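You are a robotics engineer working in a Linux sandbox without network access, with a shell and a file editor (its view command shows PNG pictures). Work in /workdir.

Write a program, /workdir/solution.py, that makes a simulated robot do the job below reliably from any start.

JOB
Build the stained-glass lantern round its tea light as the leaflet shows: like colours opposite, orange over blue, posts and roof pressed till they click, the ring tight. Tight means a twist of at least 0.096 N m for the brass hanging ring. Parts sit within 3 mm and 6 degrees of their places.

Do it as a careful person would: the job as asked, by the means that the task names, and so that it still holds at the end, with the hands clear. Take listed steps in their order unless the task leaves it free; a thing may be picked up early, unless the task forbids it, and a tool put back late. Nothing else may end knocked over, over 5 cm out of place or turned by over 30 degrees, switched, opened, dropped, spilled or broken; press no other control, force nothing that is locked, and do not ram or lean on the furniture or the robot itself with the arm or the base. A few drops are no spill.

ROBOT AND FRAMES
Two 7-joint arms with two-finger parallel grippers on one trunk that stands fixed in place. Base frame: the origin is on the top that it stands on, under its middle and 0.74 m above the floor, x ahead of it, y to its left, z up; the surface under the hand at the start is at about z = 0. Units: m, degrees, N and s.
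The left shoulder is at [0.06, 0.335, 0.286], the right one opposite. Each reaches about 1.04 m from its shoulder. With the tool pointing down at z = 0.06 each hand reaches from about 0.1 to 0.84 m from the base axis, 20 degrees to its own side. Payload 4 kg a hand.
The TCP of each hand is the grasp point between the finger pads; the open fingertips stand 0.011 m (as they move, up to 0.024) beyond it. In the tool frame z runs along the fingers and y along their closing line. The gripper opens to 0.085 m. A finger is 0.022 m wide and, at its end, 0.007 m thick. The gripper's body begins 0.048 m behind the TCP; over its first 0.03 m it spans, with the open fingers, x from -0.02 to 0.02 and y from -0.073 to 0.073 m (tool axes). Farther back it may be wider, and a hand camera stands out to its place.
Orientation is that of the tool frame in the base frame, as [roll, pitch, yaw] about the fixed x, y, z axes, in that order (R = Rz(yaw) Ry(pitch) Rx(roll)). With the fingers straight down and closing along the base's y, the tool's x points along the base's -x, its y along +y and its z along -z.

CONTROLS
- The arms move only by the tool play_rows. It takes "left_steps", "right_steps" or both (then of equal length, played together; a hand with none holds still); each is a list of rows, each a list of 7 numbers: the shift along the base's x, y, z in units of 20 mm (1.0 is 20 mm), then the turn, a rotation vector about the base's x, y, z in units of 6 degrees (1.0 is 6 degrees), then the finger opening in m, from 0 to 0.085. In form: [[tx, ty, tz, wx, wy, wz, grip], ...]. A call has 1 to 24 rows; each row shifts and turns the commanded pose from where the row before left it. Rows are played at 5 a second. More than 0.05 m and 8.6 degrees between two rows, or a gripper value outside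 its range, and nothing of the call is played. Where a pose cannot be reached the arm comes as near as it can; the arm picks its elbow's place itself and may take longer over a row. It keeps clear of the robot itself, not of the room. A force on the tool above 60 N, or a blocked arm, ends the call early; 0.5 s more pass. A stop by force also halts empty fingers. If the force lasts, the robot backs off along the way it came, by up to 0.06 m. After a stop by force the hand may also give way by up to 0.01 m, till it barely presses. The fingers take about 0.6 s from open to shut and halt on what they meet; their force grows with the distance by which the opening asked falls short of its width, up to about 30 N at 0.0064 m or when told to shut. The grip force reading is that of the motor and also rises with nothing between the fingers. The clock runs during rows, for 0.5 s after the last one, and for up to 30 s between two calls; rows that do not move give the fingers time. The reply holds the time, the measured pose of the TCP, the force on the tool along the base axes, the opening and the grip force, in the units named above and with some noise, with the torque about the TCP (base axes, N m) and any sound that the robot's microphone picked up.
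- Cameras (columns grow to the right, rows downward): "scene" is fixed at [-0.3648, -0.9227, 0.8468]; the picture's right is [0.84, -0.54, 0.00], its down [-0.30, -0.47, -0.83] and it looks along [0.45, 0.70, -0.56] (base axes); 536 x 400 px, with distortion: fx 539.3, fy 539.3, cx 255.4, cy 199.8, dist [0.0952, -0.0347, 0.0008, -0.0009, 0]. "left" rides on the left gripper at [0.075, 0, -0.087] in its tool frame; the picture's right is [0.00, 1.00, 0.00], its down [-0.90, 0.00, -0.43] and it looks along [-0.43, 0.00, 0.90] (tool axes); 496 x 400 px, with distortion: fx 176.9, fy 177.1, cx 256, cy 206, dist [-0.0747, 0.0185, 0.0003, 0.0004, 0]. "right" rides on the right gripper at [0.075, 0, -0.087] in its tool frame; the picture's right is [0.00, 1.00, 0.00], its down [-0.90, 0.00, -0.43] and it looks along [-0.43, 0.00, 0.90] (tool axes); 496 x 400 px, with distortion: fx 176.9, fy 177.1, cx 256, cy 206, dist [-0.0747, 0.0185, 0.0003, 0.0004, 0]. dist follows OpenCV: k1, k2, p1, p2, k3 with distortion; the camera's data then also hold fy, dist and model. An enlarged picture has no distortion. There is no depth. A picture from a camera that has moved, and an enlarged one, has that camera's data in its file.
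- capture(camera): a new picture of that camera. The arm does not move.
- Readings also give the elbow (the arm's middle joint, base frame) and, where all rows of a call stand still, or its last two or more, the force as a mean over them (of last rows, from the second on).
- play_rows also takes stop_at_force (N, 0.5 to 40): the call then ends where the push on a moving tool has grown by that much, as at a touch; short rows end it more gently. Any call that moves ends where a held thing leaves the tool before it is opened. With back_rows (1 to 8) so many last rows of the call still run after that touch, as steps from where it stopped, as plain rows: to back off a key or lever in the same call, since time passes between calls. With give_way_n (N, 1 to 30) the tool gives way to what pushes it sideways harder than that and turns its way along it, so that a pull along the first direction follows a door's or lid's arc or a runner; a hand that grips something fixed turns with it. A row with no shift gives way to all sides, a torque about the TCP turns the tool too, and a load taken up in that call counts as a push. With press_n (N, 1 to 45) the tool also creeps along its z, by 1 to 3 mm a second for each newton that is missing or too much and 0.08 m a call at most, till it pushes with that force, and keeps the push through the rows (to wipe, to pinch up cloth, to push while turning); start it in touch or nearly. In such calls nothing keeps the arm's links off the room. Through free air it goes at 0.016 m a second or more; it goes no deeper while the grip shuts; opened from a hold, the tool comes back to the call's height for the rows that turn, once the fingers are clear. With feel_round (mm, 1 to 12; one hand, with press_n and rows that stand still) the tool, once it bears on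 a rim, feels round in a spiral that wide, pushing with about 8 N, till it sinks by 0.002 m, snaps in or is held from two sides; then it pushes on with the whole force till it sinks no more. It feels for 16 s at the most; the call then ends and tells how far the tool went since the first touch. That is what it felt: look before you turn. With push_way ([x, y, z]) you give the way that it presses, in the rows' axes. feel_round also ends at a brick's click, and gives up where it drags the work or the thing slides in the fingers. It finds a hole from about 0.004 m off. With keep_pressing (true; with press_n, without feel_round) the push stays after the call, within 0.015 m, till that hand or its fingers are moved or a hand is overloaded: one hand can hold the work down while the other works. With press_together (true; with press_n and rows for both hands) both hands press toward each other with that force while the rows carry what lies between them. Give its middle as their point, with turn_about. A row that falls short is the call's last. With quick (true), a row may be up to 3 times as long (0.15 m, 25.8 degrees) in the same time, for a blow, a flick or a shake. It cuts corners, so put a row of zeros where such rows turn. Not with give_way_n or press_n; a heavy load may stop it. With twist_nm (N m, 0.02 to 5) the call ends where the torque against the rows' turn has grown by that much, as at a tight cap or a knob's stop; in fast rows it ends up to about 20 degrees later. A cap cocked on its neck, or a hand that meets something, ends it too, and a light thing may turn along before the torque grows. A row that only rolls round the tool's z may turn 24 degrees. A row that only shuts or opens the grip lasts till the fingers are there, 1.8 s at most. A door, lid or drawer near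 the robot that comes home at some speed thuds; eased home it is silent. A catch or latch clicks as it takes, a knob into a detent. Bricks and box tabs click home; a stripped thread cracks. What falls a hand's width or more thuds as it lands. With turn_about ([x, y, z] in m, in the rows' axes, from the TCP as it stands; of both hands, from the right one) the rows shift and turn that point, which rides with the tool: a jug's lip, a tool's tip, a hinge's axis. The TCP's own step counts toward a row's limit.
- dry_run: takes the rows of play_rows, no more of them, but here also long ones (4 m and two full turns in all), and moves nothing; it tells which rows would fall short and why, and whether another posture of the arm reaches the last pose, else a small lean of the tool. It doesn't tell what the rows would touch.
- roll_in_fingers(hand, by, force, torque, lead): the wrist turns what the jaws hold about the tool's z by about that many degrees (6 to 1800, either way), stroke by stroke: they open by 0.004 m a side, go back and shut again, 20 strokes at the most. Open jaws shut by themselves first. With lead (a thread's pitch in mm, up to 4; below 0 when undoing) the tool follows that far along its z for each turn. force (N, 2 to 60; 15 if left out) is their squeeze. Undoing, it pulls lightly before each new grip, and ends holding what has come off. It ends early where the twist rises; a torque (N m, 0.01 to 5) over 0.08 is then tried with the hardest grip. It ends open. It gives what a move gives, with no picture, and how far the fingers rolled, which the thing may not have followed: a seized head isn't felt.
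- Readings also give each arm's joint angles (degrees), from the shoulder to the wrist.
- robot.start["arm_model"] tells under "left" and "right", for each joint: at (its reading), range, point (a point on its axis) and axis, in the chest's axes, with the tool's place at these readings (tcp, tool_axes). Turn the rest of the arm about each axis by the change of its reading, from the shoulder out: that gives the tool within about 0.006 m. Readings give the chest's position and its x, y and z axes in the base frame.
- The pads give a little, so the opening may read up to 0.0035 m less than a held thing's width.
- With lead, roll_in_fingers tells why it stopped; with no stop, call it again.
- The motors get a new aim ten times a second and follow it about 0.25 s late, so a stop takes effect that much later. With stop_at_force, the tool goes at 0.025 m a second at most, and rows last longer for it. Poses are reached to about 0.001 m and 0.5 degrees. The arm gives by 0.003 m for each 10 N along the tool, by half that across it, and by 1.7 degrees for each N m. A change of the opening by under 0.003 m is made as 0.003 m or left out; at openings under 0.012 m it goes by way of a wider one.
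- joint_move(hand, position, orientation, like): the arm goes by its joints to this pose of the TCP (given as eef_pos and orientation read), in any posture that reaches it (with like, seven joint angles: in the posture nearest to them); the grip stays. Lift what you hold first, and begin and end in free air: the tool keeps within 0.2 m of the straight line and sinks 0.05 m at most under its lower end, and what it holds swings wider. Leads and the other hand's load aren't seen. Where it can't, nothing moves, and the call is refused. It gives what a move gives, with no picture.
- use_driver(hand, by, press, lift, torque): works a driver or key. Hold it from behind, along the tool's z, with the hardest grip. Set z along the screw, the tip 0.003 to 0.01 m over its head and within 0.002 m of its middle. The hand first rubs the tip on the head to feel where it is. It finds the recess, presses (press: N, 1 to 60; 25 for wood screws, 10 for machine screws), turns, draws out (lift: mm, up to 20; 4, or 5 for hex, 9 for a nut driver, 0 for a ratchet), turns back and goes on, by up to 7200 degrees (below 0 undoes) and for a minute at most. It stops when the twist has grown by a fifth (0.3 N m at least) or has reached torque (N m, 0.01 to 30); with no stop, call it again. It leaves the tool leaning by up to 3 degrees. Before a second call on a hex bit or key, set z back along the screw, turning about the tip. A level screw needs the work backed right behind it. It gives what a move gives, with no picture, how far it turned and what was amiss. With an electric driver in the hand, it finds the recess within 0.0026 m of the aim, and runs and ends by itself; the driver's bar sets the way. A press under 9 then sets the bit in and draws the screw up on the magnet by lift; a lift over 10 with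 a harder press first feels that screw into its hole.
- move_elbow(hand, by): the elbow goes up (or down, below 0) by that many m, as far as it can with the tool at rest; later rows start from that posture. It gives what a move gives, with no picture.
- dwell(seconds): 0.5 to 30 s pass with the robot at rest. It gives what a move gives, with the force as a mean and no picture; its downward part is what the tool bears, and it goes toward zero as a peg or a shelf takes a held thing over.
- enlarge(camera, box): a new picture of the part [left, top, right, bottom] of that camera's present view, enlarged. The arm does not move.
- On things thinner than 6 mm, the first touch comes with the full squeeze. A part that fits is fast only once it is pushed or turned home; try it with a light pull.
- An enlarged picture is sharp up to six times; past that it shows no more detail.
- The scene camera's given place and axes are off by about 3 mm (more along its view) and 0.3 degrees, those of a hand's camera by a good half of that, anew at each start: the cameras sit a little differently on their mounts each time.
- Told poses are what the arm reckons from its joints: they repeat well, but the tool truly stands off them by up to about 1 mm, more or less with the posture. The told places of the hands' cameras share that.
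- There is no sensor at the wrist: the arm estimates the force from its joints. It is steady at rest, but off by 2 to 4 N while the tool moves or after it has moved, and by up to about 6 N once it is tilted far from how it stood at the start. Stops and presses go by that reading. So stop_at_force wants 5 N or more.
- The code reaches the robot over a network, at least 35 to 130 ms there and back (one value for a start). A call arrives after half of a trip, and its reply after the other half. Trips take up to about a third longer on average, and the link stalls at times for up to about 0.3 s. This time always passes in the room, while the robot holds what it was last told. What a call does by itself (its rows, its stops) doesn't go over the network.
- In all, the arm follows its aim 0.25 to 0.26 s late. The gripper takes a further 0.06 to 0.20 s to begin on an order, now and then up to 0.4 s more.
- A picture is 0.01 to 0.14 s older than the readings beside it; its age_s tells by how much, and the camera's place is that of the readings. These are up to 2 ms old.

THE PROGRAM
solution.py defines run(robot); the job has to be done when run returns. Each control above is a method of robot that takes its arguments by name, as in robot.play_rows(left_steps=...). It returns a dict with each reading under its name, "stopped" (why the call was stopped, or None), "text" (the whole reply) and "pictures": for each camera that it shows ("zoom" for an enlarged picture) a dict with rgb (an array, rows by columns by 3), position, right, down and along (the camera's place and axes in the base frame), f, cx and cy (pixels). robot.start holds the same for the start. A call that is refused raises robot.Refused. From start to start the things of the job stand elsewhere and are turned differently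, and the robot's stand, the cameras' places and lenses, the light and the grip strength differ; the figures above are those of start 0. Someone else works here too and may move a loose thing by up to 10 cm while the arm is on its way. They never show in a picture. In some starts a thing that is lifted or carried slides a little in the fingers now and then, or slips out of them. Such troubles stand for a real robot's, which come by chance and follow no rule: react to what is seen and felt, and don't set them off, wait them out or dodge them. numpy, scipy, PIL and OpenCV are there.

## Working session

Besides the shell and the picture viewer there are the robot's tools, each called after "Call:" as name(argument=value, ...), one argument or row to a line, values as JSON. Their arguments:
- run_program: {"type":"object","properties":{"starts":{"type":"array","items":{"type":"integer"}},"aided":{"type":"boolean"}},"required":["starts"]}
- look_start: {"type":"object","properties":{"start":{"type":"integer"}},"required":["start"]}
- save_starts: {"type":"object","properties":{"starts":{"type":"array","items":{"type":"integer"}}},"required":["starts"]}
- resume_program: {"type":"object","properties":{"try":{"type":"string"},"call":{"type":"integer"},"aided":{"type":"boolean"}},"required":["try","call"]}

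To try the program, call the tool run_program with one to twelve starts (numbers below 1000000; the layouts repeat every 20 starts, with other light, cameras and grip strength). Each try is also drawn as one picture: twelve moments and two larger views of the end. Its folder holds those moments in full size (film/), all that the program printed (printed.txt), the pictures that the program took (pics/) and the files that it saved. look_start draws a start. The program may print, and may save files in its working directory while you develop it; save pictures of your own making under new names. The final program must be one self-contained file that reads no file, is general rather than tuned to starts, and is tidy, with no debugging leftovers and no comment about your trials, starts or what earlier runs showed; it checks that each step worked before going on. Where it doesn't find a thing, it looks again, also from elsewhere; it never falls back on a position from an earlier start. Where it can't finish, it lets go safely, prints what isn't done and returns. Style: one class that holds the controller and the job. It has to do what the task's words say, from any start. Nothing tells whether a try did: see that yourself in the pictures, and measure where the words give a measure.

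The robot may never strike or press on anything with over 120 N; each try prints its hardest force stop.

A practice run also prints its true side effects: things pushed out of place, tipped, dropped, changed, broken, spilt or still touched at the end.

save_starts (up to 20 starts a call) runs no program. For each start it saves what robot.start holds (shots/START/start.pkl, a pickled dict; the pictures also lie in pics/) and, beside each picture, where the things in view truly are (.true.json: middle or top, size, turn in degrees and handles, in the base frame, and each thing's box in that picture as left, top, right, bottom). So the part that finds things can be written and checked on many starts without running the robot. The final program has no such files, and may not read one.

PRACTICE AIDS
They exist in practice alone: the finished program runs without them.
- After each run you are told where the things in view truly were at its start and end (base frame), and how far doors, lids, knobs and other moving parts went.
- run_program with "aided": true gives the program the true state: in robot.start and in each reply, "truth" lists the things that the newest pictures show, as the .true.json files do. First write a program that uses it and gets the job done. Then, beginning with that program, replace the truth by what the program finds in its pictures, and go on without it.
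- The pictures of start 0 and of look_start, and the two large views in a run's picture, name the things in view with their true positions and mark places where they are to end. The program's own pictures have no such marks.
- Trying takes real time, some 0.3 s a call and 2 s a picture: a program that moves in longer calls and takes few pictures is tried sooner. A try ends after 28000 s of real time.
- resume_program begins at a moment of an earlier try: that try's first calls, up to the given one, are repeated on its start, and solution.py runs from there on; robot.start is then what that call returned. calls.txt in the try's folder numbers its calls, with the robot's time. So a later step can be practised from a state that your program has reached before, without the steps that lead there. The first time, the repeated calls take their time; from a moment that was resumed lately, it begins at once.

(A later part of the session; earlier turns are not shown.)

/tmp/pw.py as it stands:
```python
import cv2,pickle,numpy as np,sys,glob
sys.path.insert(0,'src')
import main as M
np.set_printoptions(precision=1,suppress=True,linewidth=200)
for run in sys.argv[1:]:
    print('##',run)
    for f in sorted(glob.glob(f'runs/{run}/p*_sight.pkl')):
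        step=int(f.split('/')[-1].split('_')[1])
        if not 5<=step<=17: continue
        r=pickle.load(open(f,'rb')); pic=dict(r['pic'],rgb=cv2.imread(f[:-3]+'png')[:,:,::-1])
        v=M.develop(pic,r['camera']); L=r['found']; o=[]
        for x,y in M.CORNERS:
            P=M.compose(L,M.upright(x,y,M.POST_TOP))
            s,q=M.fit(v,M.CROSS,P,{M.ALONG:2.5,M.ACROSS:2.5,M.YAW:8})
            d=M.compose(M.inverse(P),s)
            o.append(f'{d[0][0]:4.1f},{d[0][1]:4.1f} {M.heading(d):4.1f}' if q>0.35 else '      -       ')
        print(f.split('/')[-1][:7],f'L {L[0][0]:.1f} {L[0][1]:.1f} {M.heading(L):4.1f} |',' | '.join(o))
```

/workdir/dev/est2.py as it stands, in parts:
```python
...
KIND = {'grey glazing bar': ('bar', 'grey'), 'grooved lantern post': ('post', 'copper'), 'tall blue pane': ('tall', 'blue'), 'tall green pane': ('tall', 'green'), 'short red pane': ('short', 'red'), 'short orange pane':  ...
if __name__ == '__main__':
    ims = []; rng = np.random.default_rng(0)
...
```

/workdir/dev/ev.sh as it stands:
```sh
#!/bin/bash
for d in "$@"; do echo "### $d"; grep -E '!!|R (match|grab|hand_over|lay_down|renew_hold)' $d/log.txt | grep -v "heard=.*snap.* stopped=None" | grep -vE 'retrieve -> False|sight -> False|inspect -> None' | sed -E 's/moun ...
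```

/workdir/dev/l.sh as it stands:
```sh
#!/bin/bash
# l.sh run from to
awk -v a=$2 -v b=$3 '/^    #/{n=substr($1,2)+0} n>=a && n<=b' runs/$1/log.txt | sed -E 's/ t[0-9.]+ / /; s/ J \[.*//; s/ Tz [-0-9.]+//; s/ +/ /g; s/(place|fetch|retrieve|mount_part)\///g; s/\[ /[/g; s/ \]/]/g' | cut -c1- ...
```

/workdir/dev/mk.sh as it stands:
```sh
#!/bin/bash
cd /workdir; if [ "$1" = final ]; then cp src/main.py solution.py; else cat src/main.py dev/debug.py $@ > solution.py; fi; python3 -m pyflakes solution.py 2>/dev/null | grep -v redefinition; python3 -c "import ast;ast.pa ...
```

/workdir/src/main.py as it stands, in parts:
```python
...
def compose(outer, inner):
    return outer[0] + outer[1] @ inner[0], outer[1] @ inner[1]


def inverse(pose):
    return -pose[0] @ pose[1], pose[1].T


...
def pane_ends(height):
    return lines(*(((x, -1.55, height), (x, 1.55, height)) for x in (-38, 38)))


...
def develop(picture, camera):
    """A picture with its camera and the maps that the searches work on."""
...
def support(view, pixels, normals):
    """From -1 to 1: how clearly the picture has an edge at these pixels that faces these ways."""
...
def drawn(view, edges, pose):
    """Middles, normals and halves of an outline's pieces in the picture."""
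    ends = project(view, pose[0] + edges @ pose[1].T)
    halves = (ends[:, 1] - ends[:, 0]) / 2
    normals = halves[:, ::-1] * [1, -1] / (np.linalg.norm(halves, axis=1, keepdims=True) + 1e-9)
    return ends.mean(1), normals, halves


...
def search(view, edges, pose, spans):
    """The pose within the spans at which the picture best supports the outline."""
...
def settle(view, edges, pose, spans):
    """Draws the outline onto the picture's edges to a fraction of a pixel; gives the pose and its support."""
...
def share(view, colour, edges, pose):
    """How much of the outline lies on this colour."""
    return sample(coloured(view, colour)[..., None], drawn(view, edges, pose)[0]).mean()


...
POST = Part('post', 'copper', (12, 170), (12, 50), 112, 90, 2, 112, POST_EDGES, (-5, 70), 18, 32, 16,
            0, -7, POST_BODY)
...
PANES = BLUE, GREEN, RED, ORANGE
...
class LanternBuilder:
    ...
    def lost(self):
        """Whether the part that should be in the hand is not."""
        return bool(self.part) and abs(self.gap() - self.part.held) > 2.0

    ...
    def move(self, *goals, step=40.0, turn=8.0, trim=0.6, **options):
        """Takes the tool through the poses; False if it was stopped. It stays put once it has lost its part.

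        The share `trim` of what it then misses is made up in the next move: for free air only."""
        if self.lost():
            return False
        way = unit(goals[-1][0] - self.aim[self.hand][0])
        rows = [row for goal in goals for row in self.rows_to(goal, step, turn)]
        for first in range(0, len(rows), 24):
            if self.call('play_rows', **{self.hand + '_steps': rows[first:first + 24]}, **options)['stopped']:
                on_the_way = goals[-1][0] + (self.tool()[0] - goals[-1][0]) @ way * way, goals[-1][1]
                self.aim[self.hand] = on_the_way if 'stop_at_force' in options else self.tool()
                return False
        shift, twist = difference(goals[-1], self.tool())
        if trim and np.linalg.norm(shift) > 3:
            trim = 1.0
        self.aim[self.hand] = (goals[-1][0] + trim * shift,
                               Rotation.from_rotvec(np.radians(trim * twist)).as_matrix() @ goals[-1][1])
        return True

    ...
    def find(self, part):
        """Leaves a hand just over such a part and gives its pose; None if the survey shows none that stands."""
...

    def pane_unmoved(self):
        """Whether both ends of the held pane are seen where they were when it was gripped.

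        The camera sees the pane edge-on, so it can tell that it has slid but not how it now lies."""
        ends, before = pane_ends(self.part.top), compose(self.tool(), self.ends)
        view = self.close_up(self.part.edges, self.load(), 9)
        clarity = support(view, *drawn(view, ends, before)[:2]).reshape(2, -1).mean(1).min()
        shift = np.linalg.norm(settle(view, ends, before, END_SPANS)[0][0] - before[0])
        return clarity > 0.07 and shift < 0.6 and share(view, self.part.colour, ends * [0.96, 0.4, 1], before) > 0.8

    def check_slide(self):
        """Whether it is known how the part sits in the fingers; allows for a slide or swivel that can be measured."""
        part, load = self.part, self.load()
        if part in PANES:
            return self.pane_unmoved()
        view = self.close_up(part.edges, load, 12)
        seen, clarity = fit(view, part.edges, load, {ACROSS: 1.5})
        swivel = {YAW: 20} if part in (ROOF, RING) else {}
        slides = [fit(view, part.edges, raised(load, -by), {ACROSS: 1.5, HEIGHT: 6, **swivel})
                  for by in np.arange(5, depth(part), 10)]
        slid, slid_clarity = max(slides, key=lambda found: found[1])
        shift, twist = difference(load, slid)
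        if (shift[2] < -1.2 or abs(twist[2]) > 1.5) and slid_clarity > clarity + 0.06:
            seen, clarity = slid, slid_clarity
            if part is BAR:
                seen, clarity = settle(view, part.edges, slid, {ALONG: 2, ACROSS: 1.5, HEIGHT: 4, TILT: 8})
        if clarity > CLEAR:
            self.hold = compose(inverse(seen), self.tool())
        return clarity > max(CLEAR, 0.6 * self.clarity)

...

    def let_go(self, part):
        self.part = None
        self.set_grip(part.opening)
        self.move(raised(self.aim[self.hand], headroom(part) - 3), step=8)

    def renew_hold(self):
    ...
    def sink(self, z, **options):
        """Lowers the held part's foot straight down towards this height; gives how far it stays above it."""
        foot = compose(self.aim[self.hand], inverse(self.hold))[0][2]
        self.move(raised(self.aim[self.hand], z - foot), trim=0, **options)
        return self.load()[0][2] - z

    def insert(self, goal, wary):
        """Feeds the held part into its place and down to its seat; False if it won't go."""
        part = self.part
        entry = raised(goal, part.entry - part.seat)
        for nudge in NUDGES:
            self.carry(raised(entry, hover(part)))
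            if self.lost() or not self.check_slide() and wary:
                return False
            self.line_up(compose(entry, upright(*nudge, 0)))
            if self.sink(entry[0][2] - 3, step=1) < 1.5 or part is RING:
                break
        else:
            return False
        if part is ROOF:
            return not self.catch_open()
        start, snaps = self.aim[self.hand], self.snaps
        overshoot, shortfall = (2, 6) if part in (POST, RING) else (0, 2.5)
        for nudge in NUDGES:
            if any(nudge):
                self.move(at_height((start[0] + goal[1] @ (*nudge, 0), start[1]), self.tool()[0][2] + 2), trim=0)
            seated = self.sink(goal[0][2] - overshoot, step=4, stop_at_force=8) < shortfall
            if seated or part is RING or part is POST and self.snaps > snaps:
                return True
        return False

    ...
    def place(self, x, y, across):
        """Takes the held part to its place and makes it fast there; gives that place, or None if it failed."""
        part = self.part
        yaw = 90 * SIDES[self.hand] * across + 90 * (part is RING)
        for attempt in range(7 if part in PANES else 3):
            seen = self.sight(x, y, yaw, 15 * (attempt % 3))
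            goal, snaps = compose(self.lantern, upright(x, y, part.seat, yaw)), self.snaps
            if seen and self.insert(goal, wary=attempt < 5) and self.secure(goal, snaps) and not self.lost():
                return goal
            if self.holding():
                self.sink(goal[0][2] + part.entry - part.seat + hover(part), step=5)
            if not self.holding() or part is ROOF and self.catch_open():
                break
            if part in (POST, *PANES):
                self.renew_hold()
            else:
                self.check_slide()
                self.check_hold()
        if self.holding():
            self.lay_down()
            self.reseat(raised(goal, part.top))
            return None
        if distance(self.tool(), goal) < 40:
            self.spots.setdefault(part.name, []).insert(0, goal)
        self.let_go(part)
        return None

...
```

```bash
cd /workdir; dev/l.sh 032_start317 444 486 | cut -c1-170; ls runs/032_start317 | grep -E "^p1(0[2-9]|1|2[0-6]).*png"
```

```text
 #445 find/inspect/travel r n17 tcp [217.9 -163.7 181.2] F[-0.3, 1.2, -1.5] op 16.0
 #446 find/inspect/travel/park r n14 tcp [328.5 -285.1 310.] F[-1.2, 1.6, 1.4] op 16.0
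 #447 find/inspect/travel/park r n0 tcp [328.5 -285.1 310.1] F[-1.2, 1.6, 1.4] op 16.0
 #448 find/inspect/travel/park r n0 tcp [359.7 -319.8 310.1] F[2.2, 2.6, 0.6] op 16.0
 #449 find/inspect/travel r n10 tcp [218.3 -165.3 181.3] F[0.3, -0.6, -1.1] op 16.0
 M p102_14_inspect q=0.74 at [212.58 -164.68 14.9] yaw 0.0 change [-2.85 0.14 0. 0. 0. 0.14]
 #451 find/inspect r n19 tcp [215.1 -165.3 93.] F[-0.4, 1.9, 0.9] op 16.0
 M p103_14_inspect q=0.70 at [212.67 -165.04 14.9] yaw 0.1 change [0.09 -0.37 0. 0. 0. 0.04]
 #453 pick/close_on r n1 tcp [215.2 -165.2 93.] F[-1.0, 1.4, 1.7] op 16.0
 #454 pick/close_on r n8 tcp [214.6 -165.9 55.2] F[1.4, 1.9, 0.1] op 16.0
 #455 pick/close_on r n1 tcp [215.8 -164.4 52.6] F[-0.3, 2.7, 0.1] op 16.0
 #456 pick/close_on/set_grip r n1 tcp [215.7 -164.6 52.6] F[0.4, 2.1, 0.1] op 2.8
 M p104_14_check_hold q=0.60 at [212.07 -164.84 14.9] yaw -0.2 change [-0.61 -0.18 0. 0. 0. 0.]
 #458 pick/take_up r n6 tcp [215.6 -164.7 79.1] foot [212.03 -164.87 41.39] rot [-0. -0.1 -0.2] F[0.8, -0.1, -1.3] op 2.8
 R fetch -> None #458 t 613.0
 #459 sight/travel r n20 tcp [233.9 -92.9 198.4] foot [233.64 -89.27 160.7] rot [-0.07 0.07 -89.77] F[1.9, 0.4, 0.2] op 2.8
 M p105_14_sight q=0.56 at [230.75 -49.74 28.9] yaw 0.1 change [-0.16 -0.22 0. 0. 0. 0.05]
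 #461 insert r n2 tcp [188.7 -53.4 198.6] foot [188.44 -49.77 160.9] rot [-0.07 0.07 -89.77] F[0.5, 0.2, -1.4] op 2.8
 !! #462 step 14 insert -> False
 #463 sink r n1 tcp [189.1 -53.5 198.7] foot [188.84 -49.87 161.] rot [-0.07 0.07 -89.77] F[0.6, 0.2, -1.4] op 2.8
 S sink left 0.1
 R clear_spot [326. 100. 14.9]
 #464 renew_hold/travel r n18 tcp [329.4 100.2 80.1] foot [325.77 100.02 42.4] rot [-0. -0. 0.] F[-1.3, 0.7, 1.0] op 2.8
 #465 renew_hold/sink r n15 tcp [329.5 100.7 56.5] foot [325.93 100.58 18.79] rot [0.09 -0.1 -0.03] F[0.3, 1.5, 0.3] op 2.8
 S sink left 4.9
 #466 renew_hold/set_grip r n1 tcp [329.5 100.7 56.4] F[0.9, 1.8, -1.1] op 16.0
 #467 renew_hold r n2 tcp [328.5 100.7 52.3] F[1.0, 1.2, -0.5] op 16.0
 #468 renew_hold/set_grip r n1 tcp [328.6 100.7 52.3] F[1.1, 1.3, -0.5] op 2.8
 M p107_14_check_hold q=0.65 at [326.88 100.47 14.9] yaw -0.0 change [0.88 -0.23 0. 0. 0. 0.]
 #470 renew_hold/take_up r n6 tcp [328.3 100.3 79.2] foot [326.65 100.13 41.8] rot [0.09 -0.1 -0.03] F[-2.2, 3.7, -1.0] op 2.8
 R renew_hold -> None #470 t 633.1
 #471 sight/travel r n20 tcp [233.9 -93. 213.4] foot [233.67 -91.41 175.99] rot [-0.16 -0.16 -89.8] F[0.2, 2.0, -0.2] op 2.8
 M p108_14_sight q=0.56 at [230.93 -49.63 28.9] yaw 0.1 change [0.19 0.11 0. 0. 0. 0.]
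 #473 insert r n2 tcp [188.4 -51.5 197.9] foot [188.23 -49.78 160.5] rot [0.07 -0.07 -89.83] F[0.2, 2.7, 0.7] op 2.8
 !! #474 step 14 insert -> False
 #475 sink r n1 tcp [188.7 -51.4 198.] foot [188.53 -49.68 160.6] rot [0.07 -0.07 -89.83] F[0.3, 2.6, 0.6] op 2.8
 S sink left -0.3
 R clear_spot [326. 100. 14.9]
 #476 renew_hold/travel r n18 tcp [328.8 99.7 79.9] foot [327.08 99.35 42.5] rot [-0.19 0. -0.13] F[1.8, 1.2, -1.5] op 2.8
 #477 renew_hold/sink r n15 tcp [329. 100. 52.1] foot [327.28 99.65 14.7] rot [-0.19 0. -0.13] F[-0.3, 1.2, 0.2] op 2.8
 S sink left 0.8
 #478 renew_hold/set_grip r n1 tcp [329.1 100. 50.9] F[-0.3, 0.2, -0.5] op 16.0
 #479 renew_hold r n2 tcp [328.9 100.1 52.6] F[0.7, 1.0, -1.3] op 16.0
 #480 renew_hold/set_grip r n1 tcp [328.9 100.1 52.6] F[0.6, 1.0, -1.2] op 2.8
 M p110_14_check_hold q=0.66 at [327.23 99.9 14.9] yaw -0.2 change [1.23 -0.15 0. 0. 0. 0.]
 #482 renew_hold/take_up r n6 tcp [329.1 99.9 79.7] foot [327.43 99.7 42.] rot [-0.09 -0. -0.17] F[1.1, 2.1, -0.1] op 2.8
 R renew_hold -> None #482 t 653.2
 #483 sight/travel r n20 tcp [233.1 -93.5 228.4] foot [233.19 -91.76 190.7] rot [0.37 -0.21 -89.54] F[0.7, 3.5, -0.8] op 2.8
 M p111_14_sight q=0.55 at [230.84 -49.68 28.9] yaw 0.1 change [-0.1 -0.05 0. 0. 0. -0.01]
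 #485 insert r n2 tcp [188.9 -51.8 198.5] foot [188.75 -50.06 160.8] rot [0.08 0.08 -89.9] F[0.1, 0.7, -0.3] op 2.8
 !! #486 step 14 insert -> False
p102_14_inspect.png
p103_14_inspect.png
p104_14_check_hold.png
p105_14_sight.png
p106_14_pane_unmoved.png
p107_14_check_hold.png
p108_14_sight.png
p109_14_pane_unmoved.png
p110_14_check_hold.png
p111_14_sight.png
p112_14_pane_unmoved.png
p113_14_check_hold.png
p114_14_sight.png
p115_14_pane_unmoved.png
p116_14_check_hold.png
p117_14_sight.png
p118_14_pane_unmoved.png
p119_14_check_hold.png
p120_14_sight.png
p121_14_pane_unmoved.png
p122_14_check_hold.png
p123_14_sight.png
p124_14_pane_unmoved.png
p125_14_in_place.png
p126_15_inspect.png
```

```bash
cd /workdir; cat > /tmp/pu.py <<'E'
import cv2,pickle,numpy as np,sys,glob
sys.path.insert(0,'src')
import main as M
np.set_printoptions(precision=2,suppress=True,linewidth=200)
run=sys.argv[1]
names=sys.argv[2:]
ims=[]
for n in names:
    f=glob.glob(f'runs/{run}/p{n}_*.png')[0]
    im=cv2.imread(f)
    cv2.putText(im,f.split('/')[-1],(5,20),0,0.6,(255,255,255),2)
    ims.append(im[:400,:496])
rows=[np.hstack(ims[i:i+4]+[np.zeros_like(ims[0])]*(4-len(ims[i:i+4]))) for i in range(0,len(ims),4)]
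cv2.imwrite('/tmp/m.png',np.vstack(rows))
E
python3 /tmp/pu.py 032_start317 104 106 107 109 110 112 113 115 116 118 119 121; dev/l.sh 032_start317 486 560 | grep -E "renew_hold/sink|S sink|insert|!!|M " | cut -c1-170
```

```text
 S sink left -0.2
 #489 renew_hold/sink r n15 tcp [328.1 100.2 52.7] foot [326.36 100.07 15.] rot [0. 0.1 -0.4] F[-1.0, 1.3, 2.0] op 2.8
 S sink left 1.1
 M p113_14_check_hold q=0.58 at [326.4 99.63 14.9] yaw 0.1 change [0.4 -0.16 0. 0. 0. 0.]
 M p114_14_sight q=0.57 at [230.65 -49.58 28.9] yaw 0.1 change [-0.18 0.1 0. 0. 0. 0.06]
 #497 insert r n2 tcp [187.5 -51.8 198.5] foot [187.34 -49.3 160.8] rot [0. 0. -90.] F[0.6, 4.4, 0.7] op 2.8
 !! #498 step 14 insert -> False
 S sink left -0.2
 #501 renew_hold/sink r n15 tcp [328.6 100.9 59.5] foot [326.1 100.74 21.8] rot [-0. 0. -0.] F[-0.4, 2.3, 0.3] op 2.8
 S sink left 7.9
 M p116_14_check_hold q=0.62 at [327.77 100.86 14.9] yaw -0.0 change [1.77 -0.14 0. 0. 0. 0.]
 M p117_14_sight q=0.56 at [230.99 -49.68 28.9] yaw 0.0 change [0.34 -0.1 0. 0. 0. -0.1]
 #509 insert r n2 tcp [188.3 -51.1 198.3] foot [188.16 -50.27 160.6] rot [-0. 0. -90.] F[-2.6, 1.5, 2.1] op 2.8
 !! #510 step 14 insert -> False
 S sink left 0.0
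 #513 renew_hold/sink r n15 tcp [326.4 101.2 59.6] foot [325.64 100.94 21.9] rot [-0.19 -0.1 -0.13] F[-0.8, 2.6, 1.1] op 2.8
 S sink left 8.0
 M p119_14_check_hold q=0.64 at [326.09 100.41 14.9] yaw 0.3 change [0.09 -0.17 0. 0. 0. 0.]
 M p120_14_sight q=0.54 at [230.91 -49.58 28.9] yaw 0.1 change [-0.08 0.1 0. 0. 0. 0.08]
 #521 insert r n2 tcp [188.2 -53.3 197.2] foot [188.08 -50.26 160.29] rot [-0. -0.15 -89.93] F[-0.3, 1.6, 0.6] op 2.8
 #523 insert/line_up r n3 tcp [190.4 -52.7 176.5] foot [190.29 -49.66 139.59] rot [-0. -0.15 -90.03] F[0.0, 2.0, 0.3] op 2.8
 #524 insert/line_up r n1 tcp [189.2 -52.1 175.1] foot [188.9 -48.93 138.21] rot [-0.07 0.23 -89.93] F[0.2, 2.0, 0.1] op 2.8
 #525 insert/line_up r n1 tcp [188.7 -53.3 172.4] foot [188.35 -50.13 135.51] rot [-0.14 0.3 -90.] F[-0.6, 2.9, -0.4] op 2.8
 #526 insert/line_up r n1 tcp [189.1 -52.1 171.6] foot [188.68 -48.93 134.71] rot [-0.22 0.37 -89.96] F[0.3, 2.3, -0.6] op 2.8
 #527 insert/line_up r n1 tcp [189.1 -52.4 172.7] foot [188.74 -49.23 135.81] rot [-0.14 0.3 -89.9] F[0.2, 3.1, -0.6] op 2.8
 #528 insert/line_up r n1 tcp [189.5 -53.7 171.6] foot [189.08 -50.46 134.71] rot [-0.14 0.45 -89.96] F[0.7, 3.8, 0.3] op 2.8
 #529 insert/line_up r n1 tcp [189.1 -52.2 172.5] foot [188.74 -49.03 135.61] rot [-0.14 0.3 -89.9] F[0.4, 2.7, 0.4] op 2.8
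 #530 insert/line_up r n1 tcp [189.4 -53.7 171.4] foot [188.98 -50.46 134.51] rot [-0.14 0.45 -89.96] F[1.2, 3.0, 0.6] op 2.8
 #531 insert/sink r n5 tcp [189.1 -53.3 167.3] foot [188.75 -50.13 130.41] rot [-0.14 0.3 -90.] F[-0.4, 1.6, 1.0] op 2.8
 S sink left 0.5
 #532 insert/sink r n10 tcp [190. -52.8 132.4] foot [189.58 -49.63 95.51] rot [-0.22 0.37 -89.96] F[0.4, 1.9, -1.8] op 2.8
 !! #532 step 14 insert/sink heard=pop, pop clicks=2 stopped=stopped in row 10 (right hand): the force on the tool changed by as much as was asked; th
 S sink left 4.6
 #533 insert r n1 tcp [189.4 -53.7 134.6] foot [189.05 -50.53 97.71] rot [-0.14 0.3 -90.] F[0.0, 1.7, -0.5] op 2.8
 !! #533 step 14 insert heard=snap clicks=3 stopped=None
 #534 insert/sink r n2 tcp [189.5 -53.4 131.3] foot [189.15 -50.23 94.41] rot [-0.14 0.3 -90.] F[-0.3, 0.3, 1.6] op 2.8
 !! #534 step 14 insert/sink heard=pop clicks=2 stopped=stopped in row 2 (right hand): the force on the tool changed by as much as was asked; the comm
 S sink left 3.5
 #535 insert r n1 tcp [189.1 -52.5 133.3] foot [188.74 -49.39 96.4] rot [-0.22 0.22 -89.9] F[0.1, 0.1, 1.6] op 2.8
 !! #535 step 14 insert heard=snap clicks=3 stopped=None
 #536 insert/sink r n2 tcp [189.2 -52.3 131.1] foot [188.84 -49.19 94.2] rot [-0.22 0.22 -89.9] F[-0.8, -0.2, 1.5] op 2.8
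 !! #536 step 14 insert/sink heard=pop clicks=2 stopped=stopped in row 2 (right hand): the force on the tool changed by as much as was asked; the comm
 S sink left 3.3
 #537 insert r n1 tcp [190.1 -52.9 133.2] foot [189.68 -49.73 96.31] rot [-0.22 0.37 -89.96] F[-2.2, 0.2, -0.5] op 2.8
 #538 insert/sink r n2 tcp [190.3 -52.6 131.2] foot [189.88 -49.43 94.31] rot [-0.22 0.37 -89.96] F[-0.6, 1.1, 1.6] op 2.8
 S sink left 3.4
 #539 insert r n1 tcp [188.7 -53. 133.3] foot [188.34 -49.83 96.41] rot [-0.14 0.3 -89.9] F[-0.4, 0.7, 0.4] op 2.8
 #540 insert/sink r n2 tcp [189. -52.8 131.] foot [188.65 -49.63 94.11] rot [-0.14 0.3 -90.] F[-0.9, 0.2, 1.2] op 2.8
 S sink left 3.2
 !! #540 step 14 insert -> False
 S sink left 1.1
 #543 renew_hold/sink r n15 tcp [328.9 100.7 55.7] foot [325.66 100.4 18.81] rot [-0.19 0.2 0.07] F[0.9, 1.1, 1.8] op 2.8
 S sink left 4.9
 M p122_14_check_hold q=0.63 at [326.18 100.42 14.9] yaw 0.1 change [0.18 -0.16 0. 0. 0. 0.]
 M p123_14_sight q=0.54 at [230.4 -49.92 28.9] yaw 0.3 change [-0.51 -0.34 0. 0. 0. 0.18]
 #551 insert r n2 tcp [188.1 -52.4 198.1] foot [188.06 -49.45 160.99] rot [0.07 -0.23 -89.97] F[1.1, 1.5, -0.5] op 2.8
 #553 insert/line_up r n3 tcp [190. -53.6 177.3] foot [189.97 -50.65 140.19] rot [0.07 -0.23 -90.07] F[1.6, 1.2, 0.3] op 2.8
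 #554 insert/line_up r n1 tcp [188. -53.2 174.3] foot [187.69 -50.12 137.21] rot [-0.07 0.23 -89.43] F[0.0, -0.5, -0.3] op 2.8
 #555 insert/line_up r n1 tcp [188. -53.1 172.5] foot [187.69 -50.02 135.41] rot [-0.07 0.23 -89.43] F[1.7, 0.9, -0.5] op 2.8
 #556 insert/line_up r n1 tcp [189. -53.6 171.5] foot [188.7 -50.52 134.41] rot [-0.07 0.23 -89.53] F[0.1, 1.0, 0.3] op 2.8
 #557 insert/line_up r n1 tcp [189.1 -53.7 172.5] foot [188.79 -50.62 135.41] rot [-0.07 0.23 -89.43] F[0.4, 1.8, -0.8] op 2.8
 #558 insert/line_up r n1 tcp [188. -53. 171.3] foot [187.69 -49.92 134.21] rot [-0.07 0.23 -89.43] F[0.8, 1.4, -0.7] op 2.8
 #559 insert/line_up r n1 tcp [189.2 -53.4 172.4] foot [188.89 -50.32 135.31] rot [-0.07 0.23 -89.43] F[1.1, 2.5, -0.7] op 2.8
 #560 insert/line_up r n1 tcp [188.1 -53.1 171.1] foot [187.79 -50.02 134.01] rot [-0.07 0.23 -89.43] F[1.3, 1.0, -0.6] op 2.8
```

View /tmp/m.png

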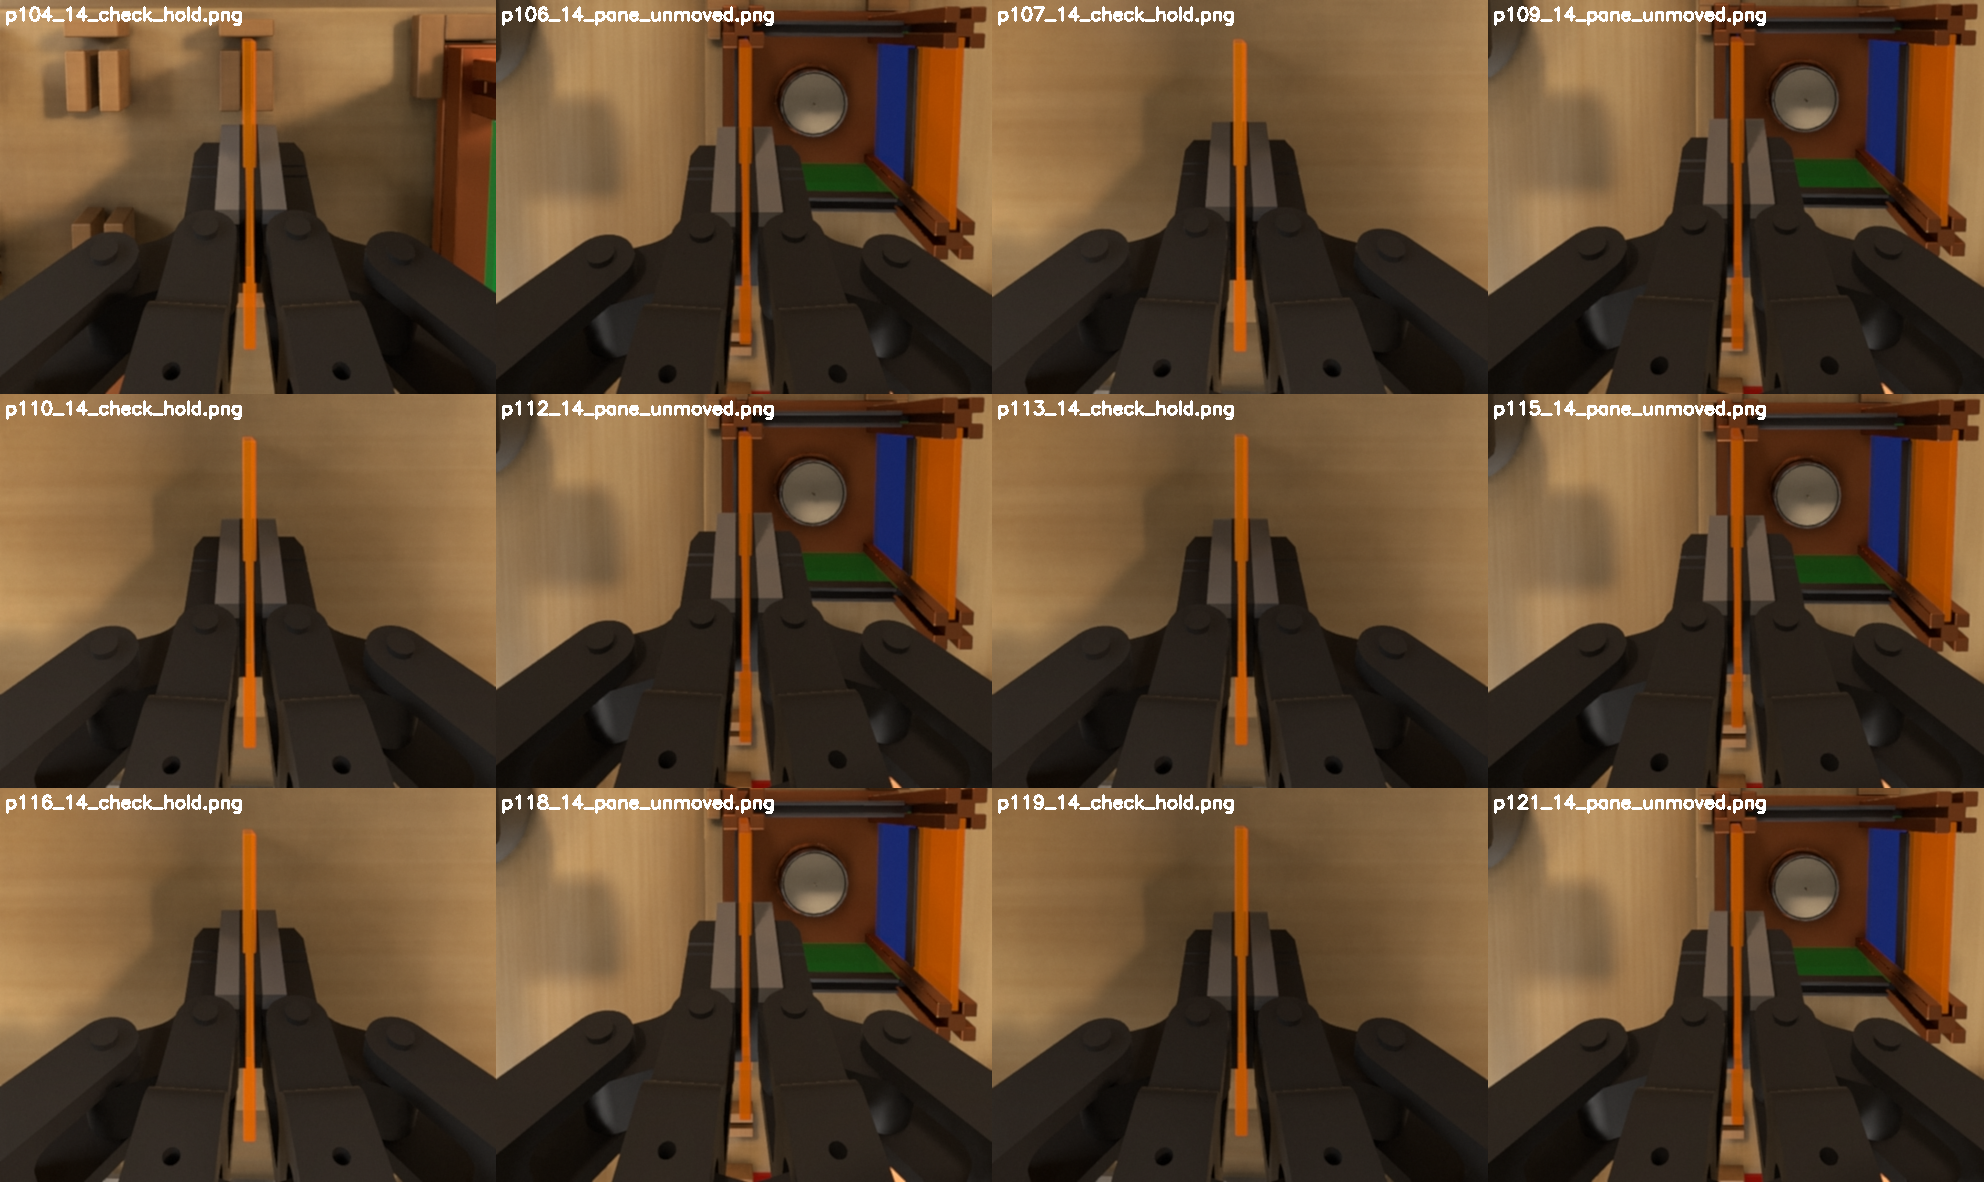

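```bash
cd /workdir; cat > /tmp/pm.py <<'E'
import cv2,pickle,numpy as np,sys,glob,re
sys.path.insert(0,'src')
import main as M
from multiprocessing import Pool
np.set_printoptions(precision=2,suppress=True,linewidth=200)
def view(f):
    r=pickle.load(open(f,'rb')); pic=dict(r['pic'],rgb=cv2.imread(f[:-3]+'png')[:,:,::-1])
    v=M.develop(pic,r['camera']); v['tint']=v['tint']-r['wood']; return r,v
def job(run):
    out=[]
    files=sorted(glob.glob(f'{run}/p*.pkl'))
    log=open(run+'/log.txt').read()
    ends=None
    for i,f in enumerate(files):
        if 'check_hold' in f:
            r,v=view(f)
            part=next(p for p in (*M.PANES,M.POST,M.BAR,M.ROOF,M.RING,M.TEA_LIGHT) if p.name==r['part'])
            if part not in M.PANES: continue
            load=r['found'] if r['q']>M.CLEAR else r['guess']
            ends=M.compose(M.inverse(r['tool']),M.settle(v,M.pane_ends(part.top),load,M.END_SPANS)[0])
        if 'pane_unmoved' in f:
            r,v=view(f)
            E=M.pane_ends(part.top); before=M.compose(r['tool'],ends)
            cl=M.support(v,*M.drawn(v,E,before)[:2]).reshape(2,-1).mean(1)
            sh=(M.settle(v,E,before,M.END_SPANS)[0][0]-before[0])@before[1]
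            s=M.share(v,part.colour,E*[0.96,0.4,1],before)
            ok=cl.min()>0.07 and np.linalg.norm(sh)<0.6 and s>0.8
            # label
            prev=files[i-1].split('/')[-1][:-4]
            k=log.find('M '+prev)
            seg=log[k:k+2500]
            m=re.search(r'renew_hold/sink.*\n(?:.*!!.*\n)?  S sink left ([-0-9.]+)',seg)
            lab=float(m.group(1)) if m and not ok else None
            out.append((f,ok,cl,sh,s,lab))
    return out
if __name__=='__main__':
    runs=sorted(sum((glob.glob(f'runs/{p}_start*') for p in sys.argv[1:]),[]))
    res=sum(Pool(8).map(job,runs),[])
    pickle.dump(res,open('/tmp/pm.pkl','wb'))
    good=[r for r in res if r[1]]
    print(len(good),'ok; clarity min pct',np.percentile([r[2].min() for r in good],[0,2,10,50]),'shift',np.percentile([np.linalg.norm(r[3]) for r in good],[50,90,98,100]))
    for r in sorted((r for r in res if not r[1]),key=lambda r:r[5] or 0):
        print(r[0][5:-17].replace('_start',':'),'cl',r[2],'sh',r[3][[0,2]],f'share {r[4]:.2f}','left',r[5])
E
python3 /tmp/pm.py 028 031 032; nproc
```

```text
283 ok; clarity min pct [0.14 0.18 0.31 0.57] shift [0.1  0.24 0.4  0.55]
028:201/p112_15 cl [0.38 0.14] sh [-0.37  0.29] share 0.50 left None
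028:205/p112_14 cl [0.54 0.15] sh [-0.17 -0.17] share 0.50 left None
031:217/p111_15 cl [0.46 0.09] sh [-0.07  0.16] share 0.50 left None
032:317/p121_14 cl [ 0.17 -0.02] sh [-0.6   1.79] share 0.50 left None
028:207/p093_13 cl [0.47 0.6 ] sh [ 0.27 -0.54] share 1.00 left 0.5
028:207/p102_14 cl [0.68 0.69] sh [0.01 0.64] share 1.00 left 0.5
028:204/p097_13 cl [-0.61 -0.35] sh [0.74 0.88] share 1.00 left 0.8
028:209/p058_06 cl [0.29 0.81] sh [ 0.13 -0.74] share 1.00 left 0.8
032:317/p109_14 cl [0.39 0.6 ] sh [-0.83  0.95] share 1.00 left 0.8
028:205/p109_14 cl [0.34 0.58] sh [-0.72  0.94] share 1.00 left 0.9
028:208/p057_07 cl [0.67 0.72] sh [ 0.34 -0.54] share 1.00 left 0.9
031:212/p111_16 cl [ 0.27 -0.3 ] sh [-0.31 -0.33] share 1.00 left 0.9
031:213/p099_14 cl [0.67 0.67] sh [0.   0.64] share 1.00 left 0.9
032:305/p100_14 cl [0.7  0.65] sh [0.05 0.69] share 1.00 left 1.0
032:317/p097_13 cl [0.45 0.53] sh [-0.85  1.02] share 1.00 left 1.0
032:317/p136_16 cl [0.55 0.56] sh [-0.96  1.21] share 1.00 left 1.0
031:222/p102_14 cl [0.26 0.59] sh [-0.89  1.26] share 1.00 left 1.1
032:313/p105_15 cl [0.72 0.68] sh [ 0.33 -0.6 ] share 1.00 left 1.1
032:317/p112_14 cl [0.49 0.59] sh [-1.08  1.49] share 1.00 left 1.1
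028:200/p093_13 cl [-0.  -0.4] sh [0.6  1.64] share 1.00 left 1.2
031:222/p099_14 cl [-0.06  0.5 ] sh [ 0.66 -0.8 ] share 1.00 left 1.4
028:209/p055_06 cl [-0.08 -0.1 ] sh [ 0.5  -1.18] share 0.50 left 4.9
032:310/p109_15 cl [0.38 0.04] sh [-0.52  1.57] share 0.50 left 4.9
032:317/p106_14 cl [0.36 0.1 ] sh [-0.58  2.04] share 0.50 left 4.9
028:201/p094_13 cl [ 0.01 -0.4 ] sh [-0.42  0.6 ] share 0.50 left 5.7
032:310/p057_07 cl [0.53 0.08] sh [ 0.33 -1.08] share 0.50 left 5.8
028:203/p103_14 cl [0.39 0.54] sh [-0.17  1.01] share 0.50 left 5.9
031:215/p067_08 cl [ 0.61 -0.32] sh [ 0.2 -0. ] share 0.50 left 6.0
032:315/p105_15 cl [-0.15  0.05] sh [-0.67  1.25] share 0.50 left 6.1
032:317/p063_08 cl [ 0.39 -0.36] sh [ 0.45 -1.  ] share 0.50 left 6.3
032:218/p111_14 cl [0.7  0.71] sh [0.09 0.7 ] share 1.00 left 6.5
028:205/p066_08 cl [ 0.52 -0.29] sh [0.05 0.43] share 0.50 left 6.8
032:307/p048_05 cl [-0.33 -0.11] sh [ 0.87 -0.43] share 0.50 left 6.9
032:218/p123_15 cl [-0.11  0.21] sh [-0.63  1.08] share 0.50 left 7.6
032:317/p115_14 cl [-0.36 -0.05] sh [-0.85  0.1 ] share 1.00 left 7.9
032:317/p118_14 cl [-0.15  0.64] sh [-0.59  1.26] share 0.50 left 8.0
028:205/p069_08 cl [ 0.18 -0.3 ] sh [ 0.42 -0.11] share 0.50 left 9.2
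031:217/p057_07 cl [0.37 0.02] sh [ 0.19 -0.62] share 0.50 left 9.3
032:218/p114_14 cl [-0.25  0.57] sh [ 0.07 -1.23] share 0.50 left 9.8
028:209/p114_14 cl [-0.31  0.17] sh [-0.6   0.05] share 0.50 left 11.8
032:218/p045_05 cl [-0.38 -0.09] sh [-0.36  0.74] share 0.50 left 12.4
028:208/p098_13 cl [ 0.66 -0.13] sh [ 0.49 -1.19] share 0.50 left 13.7
031:219/p052_06 cl [-0.01 -0.  ] sh [ 0.51 -1.03] share 0.50 left 14.0
028:209/p067_07 cl [-0.63  0.27] sh [-0.07 -0.3 ] share 0.50 left 16.7
028:205/p057_07 cl [-0.48 -0.01] sh [-0.17  0.62] share 0.50 left 17.3
031:214/p111_16 cl [0.36 0.28] sh [0.16 1.62] share 0.50 left 17.6
032:307/p112_15 cl [-0.29  0.12] sh [-1.27  2.01] share 0.50 left 20.5
032:315/p108_15 cl [0.47 0.08] sh [-0.29  1.14] share 0.50 left 21.2
028:201/p109_15 cl [ 0.58 -0.04] sh [-0.09 -1.31] share 0.50 left 21.6
032:307/p045_05 cl [-0.65 -0.06] sh [0.07 0.28] share 0.50 left 22.4
032:218/p066_08 cl [-0.56 -0.03] sh [0.08 0.33] share 0.50 left 27.0
031:219/p067_08 cl [-0.54 -0.12] sh [ 0.29 -0.47] share 0.50 left 28.0
2
```

```bash
cd /workdir; cp src/main.py src/main_v10.py; for d in runs/0{28,31,32}_start*; do grep -hE "inspect -> None|close_on -> False|take_up -> False|in_place -> False|thud|R (hand_over|lay_down)|pop" $d/log.txt | sed -E 's/; the commanded.*//; s/mount_part\///; s/ +/ /g; s/ t[0-9.]+ / /; s/stopped=None//' | cut -c1-90 | sed "s/^/${d:5}:/" ; done | head -90
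```

```text
028_start200: !! #237 step 6 place/insert/sink heard=pop clicks=3 
028_start200: !! #430 step 13 place/insert/sink heard=pop clicks=3 
028_start200: !! #453 step 14 place/insert/sink heard=pop clicks=3 
028_start201: !! #326 step 9 place/insert/sink heard=pop clicks=3 
028_start201: !! #505 step 15 place/insert heard=pop clicks=3 
028_start201: !! #507 step 15 place/insert heard=pop clicks=3 
028_start201: !! #509 step 15 place/insert heard=pop, pop clicks=2 
028_start201: !! #603 step 17 place/secure/prod/press heard=pop clicks=3 
028_start201: R lay_down -> [326. 100. 26.5] #632 t 846.8
028_start201: !! #647 step 17 place/reseat_posts/prod/press heard=pop clicks=2 
028_start203: !! #176 step 4 place/secure/press/ease_off heard=pop clicks=3 
028_start205: !! #489 step 14 place/insert/line_up heard=pop clicks=3 
028_start205: !! #494 step 14 place/insert/line_up heard=pop clicks=3 
028_start205: !! #497 step 14 place/insert/sink heard=pop, pop clicks=2 stopped=stopped in row 7 (right
028_start205: !! #499 step 14 place/insert/sink heard=pop clicks=2 stopped=stopped in row 3 (right hand
028_start205: !! #501 step 14 place/insert/sink heard=pop clicks=2 stopped=stopped in row 3 (right hand
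028_start205: !! #503 step 14 place/insert/sink heard=pop clicks=2 stopped=stopped in row 3 (right hand
028_start207: !! #459 step 14 place/insert/sink heard=pop clicks=3 
028_start207: !! #472 step 14 reseat_posts/prod/press/ease_off heard=pop clicks=2 
028_start211: !! #327 step 9 place/insert heard=pop clicks=3 
031_start216: !! #422 step 12 place/insert/sink heard=pop clicks=3 
031_start216: !! #467 step 12 place/insert/sink heard=pop clicks=3 
031_start217: !! #471 step 15 place/insert heard=pop clicks=3 
031_start217: !! #473 step 15 place/insert heard=pop clicks=2 
031_start218: !! #87 step 1 place/secure/press/ease_off heard=pop clicks=0 
031_start218: !! #110 step 1 place/lay_down/set_grip heard=pop clicks=0 
031_start218: R lay_down -> [326. 110. 26.8] #111 t 174.2
031_start218: R lay_down -> [332. 110. 26.8] #173 t 272.3
031_start218: R lay_down -> [326. 120. 26.8] #237 t 371.6
031_start218: R lay_down -> [326. 120. 26.8] #353 t 523.4
031_start219: !! #347 step 9 place/insert/sink heard=pop clicks=3 
031_start238: !! #201 step 5 place/insert/sink heard=pop clicks=3 
031_start238: !! #454 step 15 place/insert/sink heard=pop clicks=3 
031_start238: !! #488 step 16 place/insert/sink heard=pop clicks=3 
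032_start300: !! #418 step 13 place/insert/sink heard=pop clicks=3 
032_start301: !! #230 step 6 place/insert/sink heard=pop clicks=3 
032_start307: !! #562 step 17 place/secure/prod/press heard=pop clicks=3 
032_start311: !! #418 step 12 place/insert/sink heard=pop clicks=3 
032_start311: !! #558 step 17 place/secure/prod/press heard=pop clicks=3 
032_start317: !! #532 step 14 place/insert/sink heard=pop, pop clicks=2 stopped=stopped in row 10 (righ
032_start317: !! #534 step 14 place/insert/sink heard=pop clicks=2 stopped=stopped in row 2 (right hand
032_start317: !! #536 step 14 place/insert/sink heard=pop clicks=2 stopped=stopped in row 2 (right hand
032_start317: !! #682 step 17 place/secure/prod/press heard=snap, pop clicks=4 
```

```bash
cd /workdir; python3 /tmp/pw.py $(cd runs; ls -d 028_* 031_* 032_*) > /tmp/pw.txt; python3 - <<'E'
import re
run=None;rows={}
for l in open('/tmp/pw.txt'):
    if l.startswith('##'): run=l.split()[1]; rows[run]=[]; continue
    st=int(l[5:7]); c=l.split('|')[1:]
    rows[run].append((st,[float(x.split()[-1]) if ',' in x else None for x in c],l.split('|')[0].split()[-3:]))
for r,v in rows.items():
    if not v: continue
    mx=max((abs(y),s) for s,ys,_ in v for y in ys if y is not None)
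    l16=[ys for s,ys,_ in v if s==16]; l17=[ys for s,ys,_ in v if s==17]
    print(r,'max',mx,'16:',l16[-1:] ,'17:',l17[-1:], v[-1][2])
E
```

```text
028_start200 max (1.3, 11) 16: [[-0.5, -1.0, -0.6, -0.7]] 17: [[None, None, 0.3, -0.0]] ['230.3', '-50.8', '0.1']
028_start201 max (2.6, 15) 16: [[0.1, -2.5, 0.7, 2.3]] 17: [[None, None, 0.8, 2.3]] ['229.2', '-49.5', '-0.1']
028_start202 max (1.1, 11) 16: [[0.1, 0.0, 0.3, -0.3]] 17: [[None, None, -0.0, -0.1]] ['229.2', '-50.0', '0.1']
028_start203 max (1.0, 14) 16: [[0.1, 0.3, 0.4, 0.7]] 17: [[None, None, 0.8, 0.6]] ['229.0', '-51.1', '0.2']
028_start204 max (1.0, 12) 16: [[-0.6, 0.0, 0.4, -0.5]] 17: [[None, None, 0.2, -0.2]] ['229.4', '-49.5', '-0.2']
028_start205 max (1.0, 14) 16: [[-0.4, -0.6, 0.2, -0.6]] 17: [[None, None, 0.3, -0.5]] ['230.1', '-50.5', '0.1']
028_start206 max (0.8, 12) 16: [[0.5, 0.4, 0.0, 0.0]] 17: [[None, None, 0.4, 0.1]] ['229.7', '-50.0', '-0.1']
028_start207 max (1.5, 14) 16: [[0.6, 0.8, 0.9, 0.2]] 17: [[None, None, 0.9, 0.0]] ['230.9', '-49.1', '0.2']
028_start208 max (1.0, 10) 16: [[-0.2, -0.5, -0.2, -0.4]] 17: [[None, None, -0.3, -0.1]] ['228.9', '-50.5', '-0.2']
028_start209 max (1.4, 7) 16: [[0.6, 0.4, 0.8, 0.1]] 17: [[None, None, 0.7, 0.4]] ['229.4', '-49.9', '-0.2']
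028_start210 max (1.4, 8) 16: [[0.7, 0.6, 0.9, 0.5]] 17: [[None, None, 0.9, 0.4]] ['229.6', '-49.7', '-0.1']
028_start211 max (1.0, 16) 16: [[-0.2, 0.6, 1.0, -0.1]] 17: [[None, None, 0.4, -0.1]] ['230.0', '-49.0', '-0.1']
031_start212 max (1.6, 7) 16: [[-0.9, -0.8, -0.5, -0.9]] 17: [[None, None, -0.8, -0.5]] ['230.1', '-50.7', '0.2']
031_start213 max (1.2, 15) 16: [[-0.4, 0.1, -0.0, -0.9]] 17: [[None, None, -0.0, -0.8]] ['229.2', '-51.1', '-0.1']
031_start214 max (0.6, 11) 16: [[0.2, 0.2, 0.2, -0.0]] 17: [[None, None, 0.0, 0.3]] ['228.6', '-49.1', '-0.0']
031_start215 max (1.3, 12) 16: [[-0.0, 1.0, 0.7, 0.1]] 17: [[None, None, 0.5, -0.1]] ['230.3', '-49.6', '-0.2']
031_start216 max (1.6, 7) 16: [[0.2, -0.5, -0.2, -1.0]] 17: [[None, None, 0.1, -0.5]] ['229.9', '-50.2', '-0.1']
031_start217 max (1.5, 17) 16: [[0.3, -0.3, 0.4, -1.2]] 17: [[None, None, 0.5, -1.5]] ['229.6', '-49.8', '0.0']
031_start219 max (2.0, 13) 16: [[-1.1, -0.3, -0.1, -0.6]] 17: [[None, None, 0.1, -0.7]] ['228.2', '-50.3', '0.3']
031_start222 max (1.3, 16) 16: [[-0.6, 0.6, 1.3, 0.1]] 17: [[None, None, 1.1, 0.3]] ['230.3', '-49.4', '0.2']
031_start229 max (0.9, 12) 16: [[0.2, 0.1, 0.6, 0.1]] 17: [[None, None, 0.5, 0.2]] ['229.3', '-49.4', '0.2']
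031_start236 max (1.1, 14) 16: [[-0.4, 0.0, -0.0, -0.3]] 17: [[None, None, 0.1, -0.4]] ['229.0', '-49.5', '-0.0']
031_start238 max (0.9, 15) 16: [[-0.1, -0.2, 0.4, -0.5]] 17: [[None, None, 0.1, -0.0]] ['229.8', '-49.7', '0.0']
032_start218 max (0.9, 6) 16: [[0.0, -0.1, -0.1, 0.5]] 17: [[None, None, -0.1, 0.1]] ['229.6', '-49.5', '-0.2']
032_start300 max (0.8, 12) 16: [[-0.1, -0.2, -0.3, -0.2]] 17: [[None, None, -0.5, 0.1]] ['230.1', '-50.2', '-0.3']
032_start301 max (1.1, 6) 16: [[0.6, -0.1, 0.0, -0.5]] 17: [[None, None, 0.2, -0.1]] ['230.0', '-50.3', '0.1']
032_start303 max (1.1, 14) 16: [[0.2, 0.3, 1.0, -0.3]] 17: [[None, None, 0.8, 0.1]] ['228.9', '-49.0', '0.0']
032_start304 max (0.9, 12) 16: [[0.0, -0.3, 0.1, -0.3]] 17: [[None, None, 0.1, -0.2]] ['230.0', '-49.7', '0.2']
032_start305 max (1.5, 11) 16: [[0.0, -0.2, 0.7, -0.5]] 17: [[None, None, 0.6, 0.3]] ['229.7', '-50.7', '0.1']
032_start307 max (1.4, 11) 16: [[0.2, 0.4, 0.6, 0.2]] 17: [[None, None, 0.5, 0.5]] ['229.5', '-49.7', '0.2']
032_start310 max (1.8, 16) 16: [[-0.9, -0.3, -0.1, -1.8]] 17: [[None, None, -0.3, -0.8]] ['229.0', '-51.1', '-0.3']
032_start311 max (0.8, 12) 16: [[-0.6, 0.3, -0.3, -0.2]] 17: [[None, None, 0.1, 0.4]] ['229.0', '-50.1', '-0.2']
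032_start313 max (0.9, 15) 16: [[-0.0, 0.4, 0.1, 0.1]] 17: [[None, None, 0.6, -0.2]] ['230.1', '-49.0', '-0.0']
032_start315 max (1.1, 14) 16: [[-0.4, 0.4, 0.9, -0.0]] 17: [[None, None, 0.9, -0.2]] ['229.6', '-50.4', '-0.1']
032_start317 max (4.3, 15) 16: [[0.0, 0.1, 3.6, -0.6]] 17: [[None, None, 4.1, -1.2]] ['230.6', '-49.5', '0.4']
```

```bash
cd /workdir; python3 - <<'E'
s=open('src/main.py').read()
def rep(a,b):
    global s
    assert s.count(a)==1,a
    s=s.replace(a,b)
rep('''    def pane_unmoved(self):
        """Whether both ends of the held pane are seen where they were when it was gripped.

        The camera sees the pane edge-on, so it can tell that it has slid but not how it now lies."""
''','''    def pane_unmoved(self, wary):
        """Whether both ends of the held pane are seen where they were when it was gripped; if wary, to a hair.

        The camera sees the pane edge-on, so it can tell that it has slid but not how it now lies."""
''')
rep('''        return clarity > 0.07 and shift < 0.6 and share(view, self.part.colour, ends * [0.96, 0.4, 1], before) > 0.8

    def check_slide(self):
''','''        covered = share(view, self.part.colour, ends * [0.96, 0.4, 1], before) > 0.8
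        return covered and (clarity > 0.07 and shift < 0.6 or not wary)

    def check_slide(self, wary=True):
''')
rep("return self.pane_unmoved()","return self.pane_unmoved(wary)")
rep("if self.lost() or not self.check_slide() and wary:","if self.lost() or not self.check_slide(wary):")
rep("range(7 if part in PANES else 3)","range(12 if part in PANES else 3)")
rep("wary=attempt < 5","wary=attempt < 4")
rep('''            seen, clarity = slid, slid_clarity
''','''            print(f'The {part.name} has slid in the fingers.')
            seen, clarity = slid, slid_clarity
''')
rep('''    def let_go(self, part):
        self.part = None
''','''    def let_go(self, part):
        if self.lost():
            print(f'The {part.name} has slipped out of the fingers.')
        self.part = None
''')
rep('''        if self.lost():
            return
        if part is POST:
''','''        if self.lost():
            return
        if self.load()[0][2] > self.board + 2:
            print(f'The {part.name} has slid in the fingers.')
        if part is POST:
''')
open('src/main.py','w').write(s)
E
dev/mk.sh; grep -n "self.lost()" src/main.py | wc -l
```

```text
10
```

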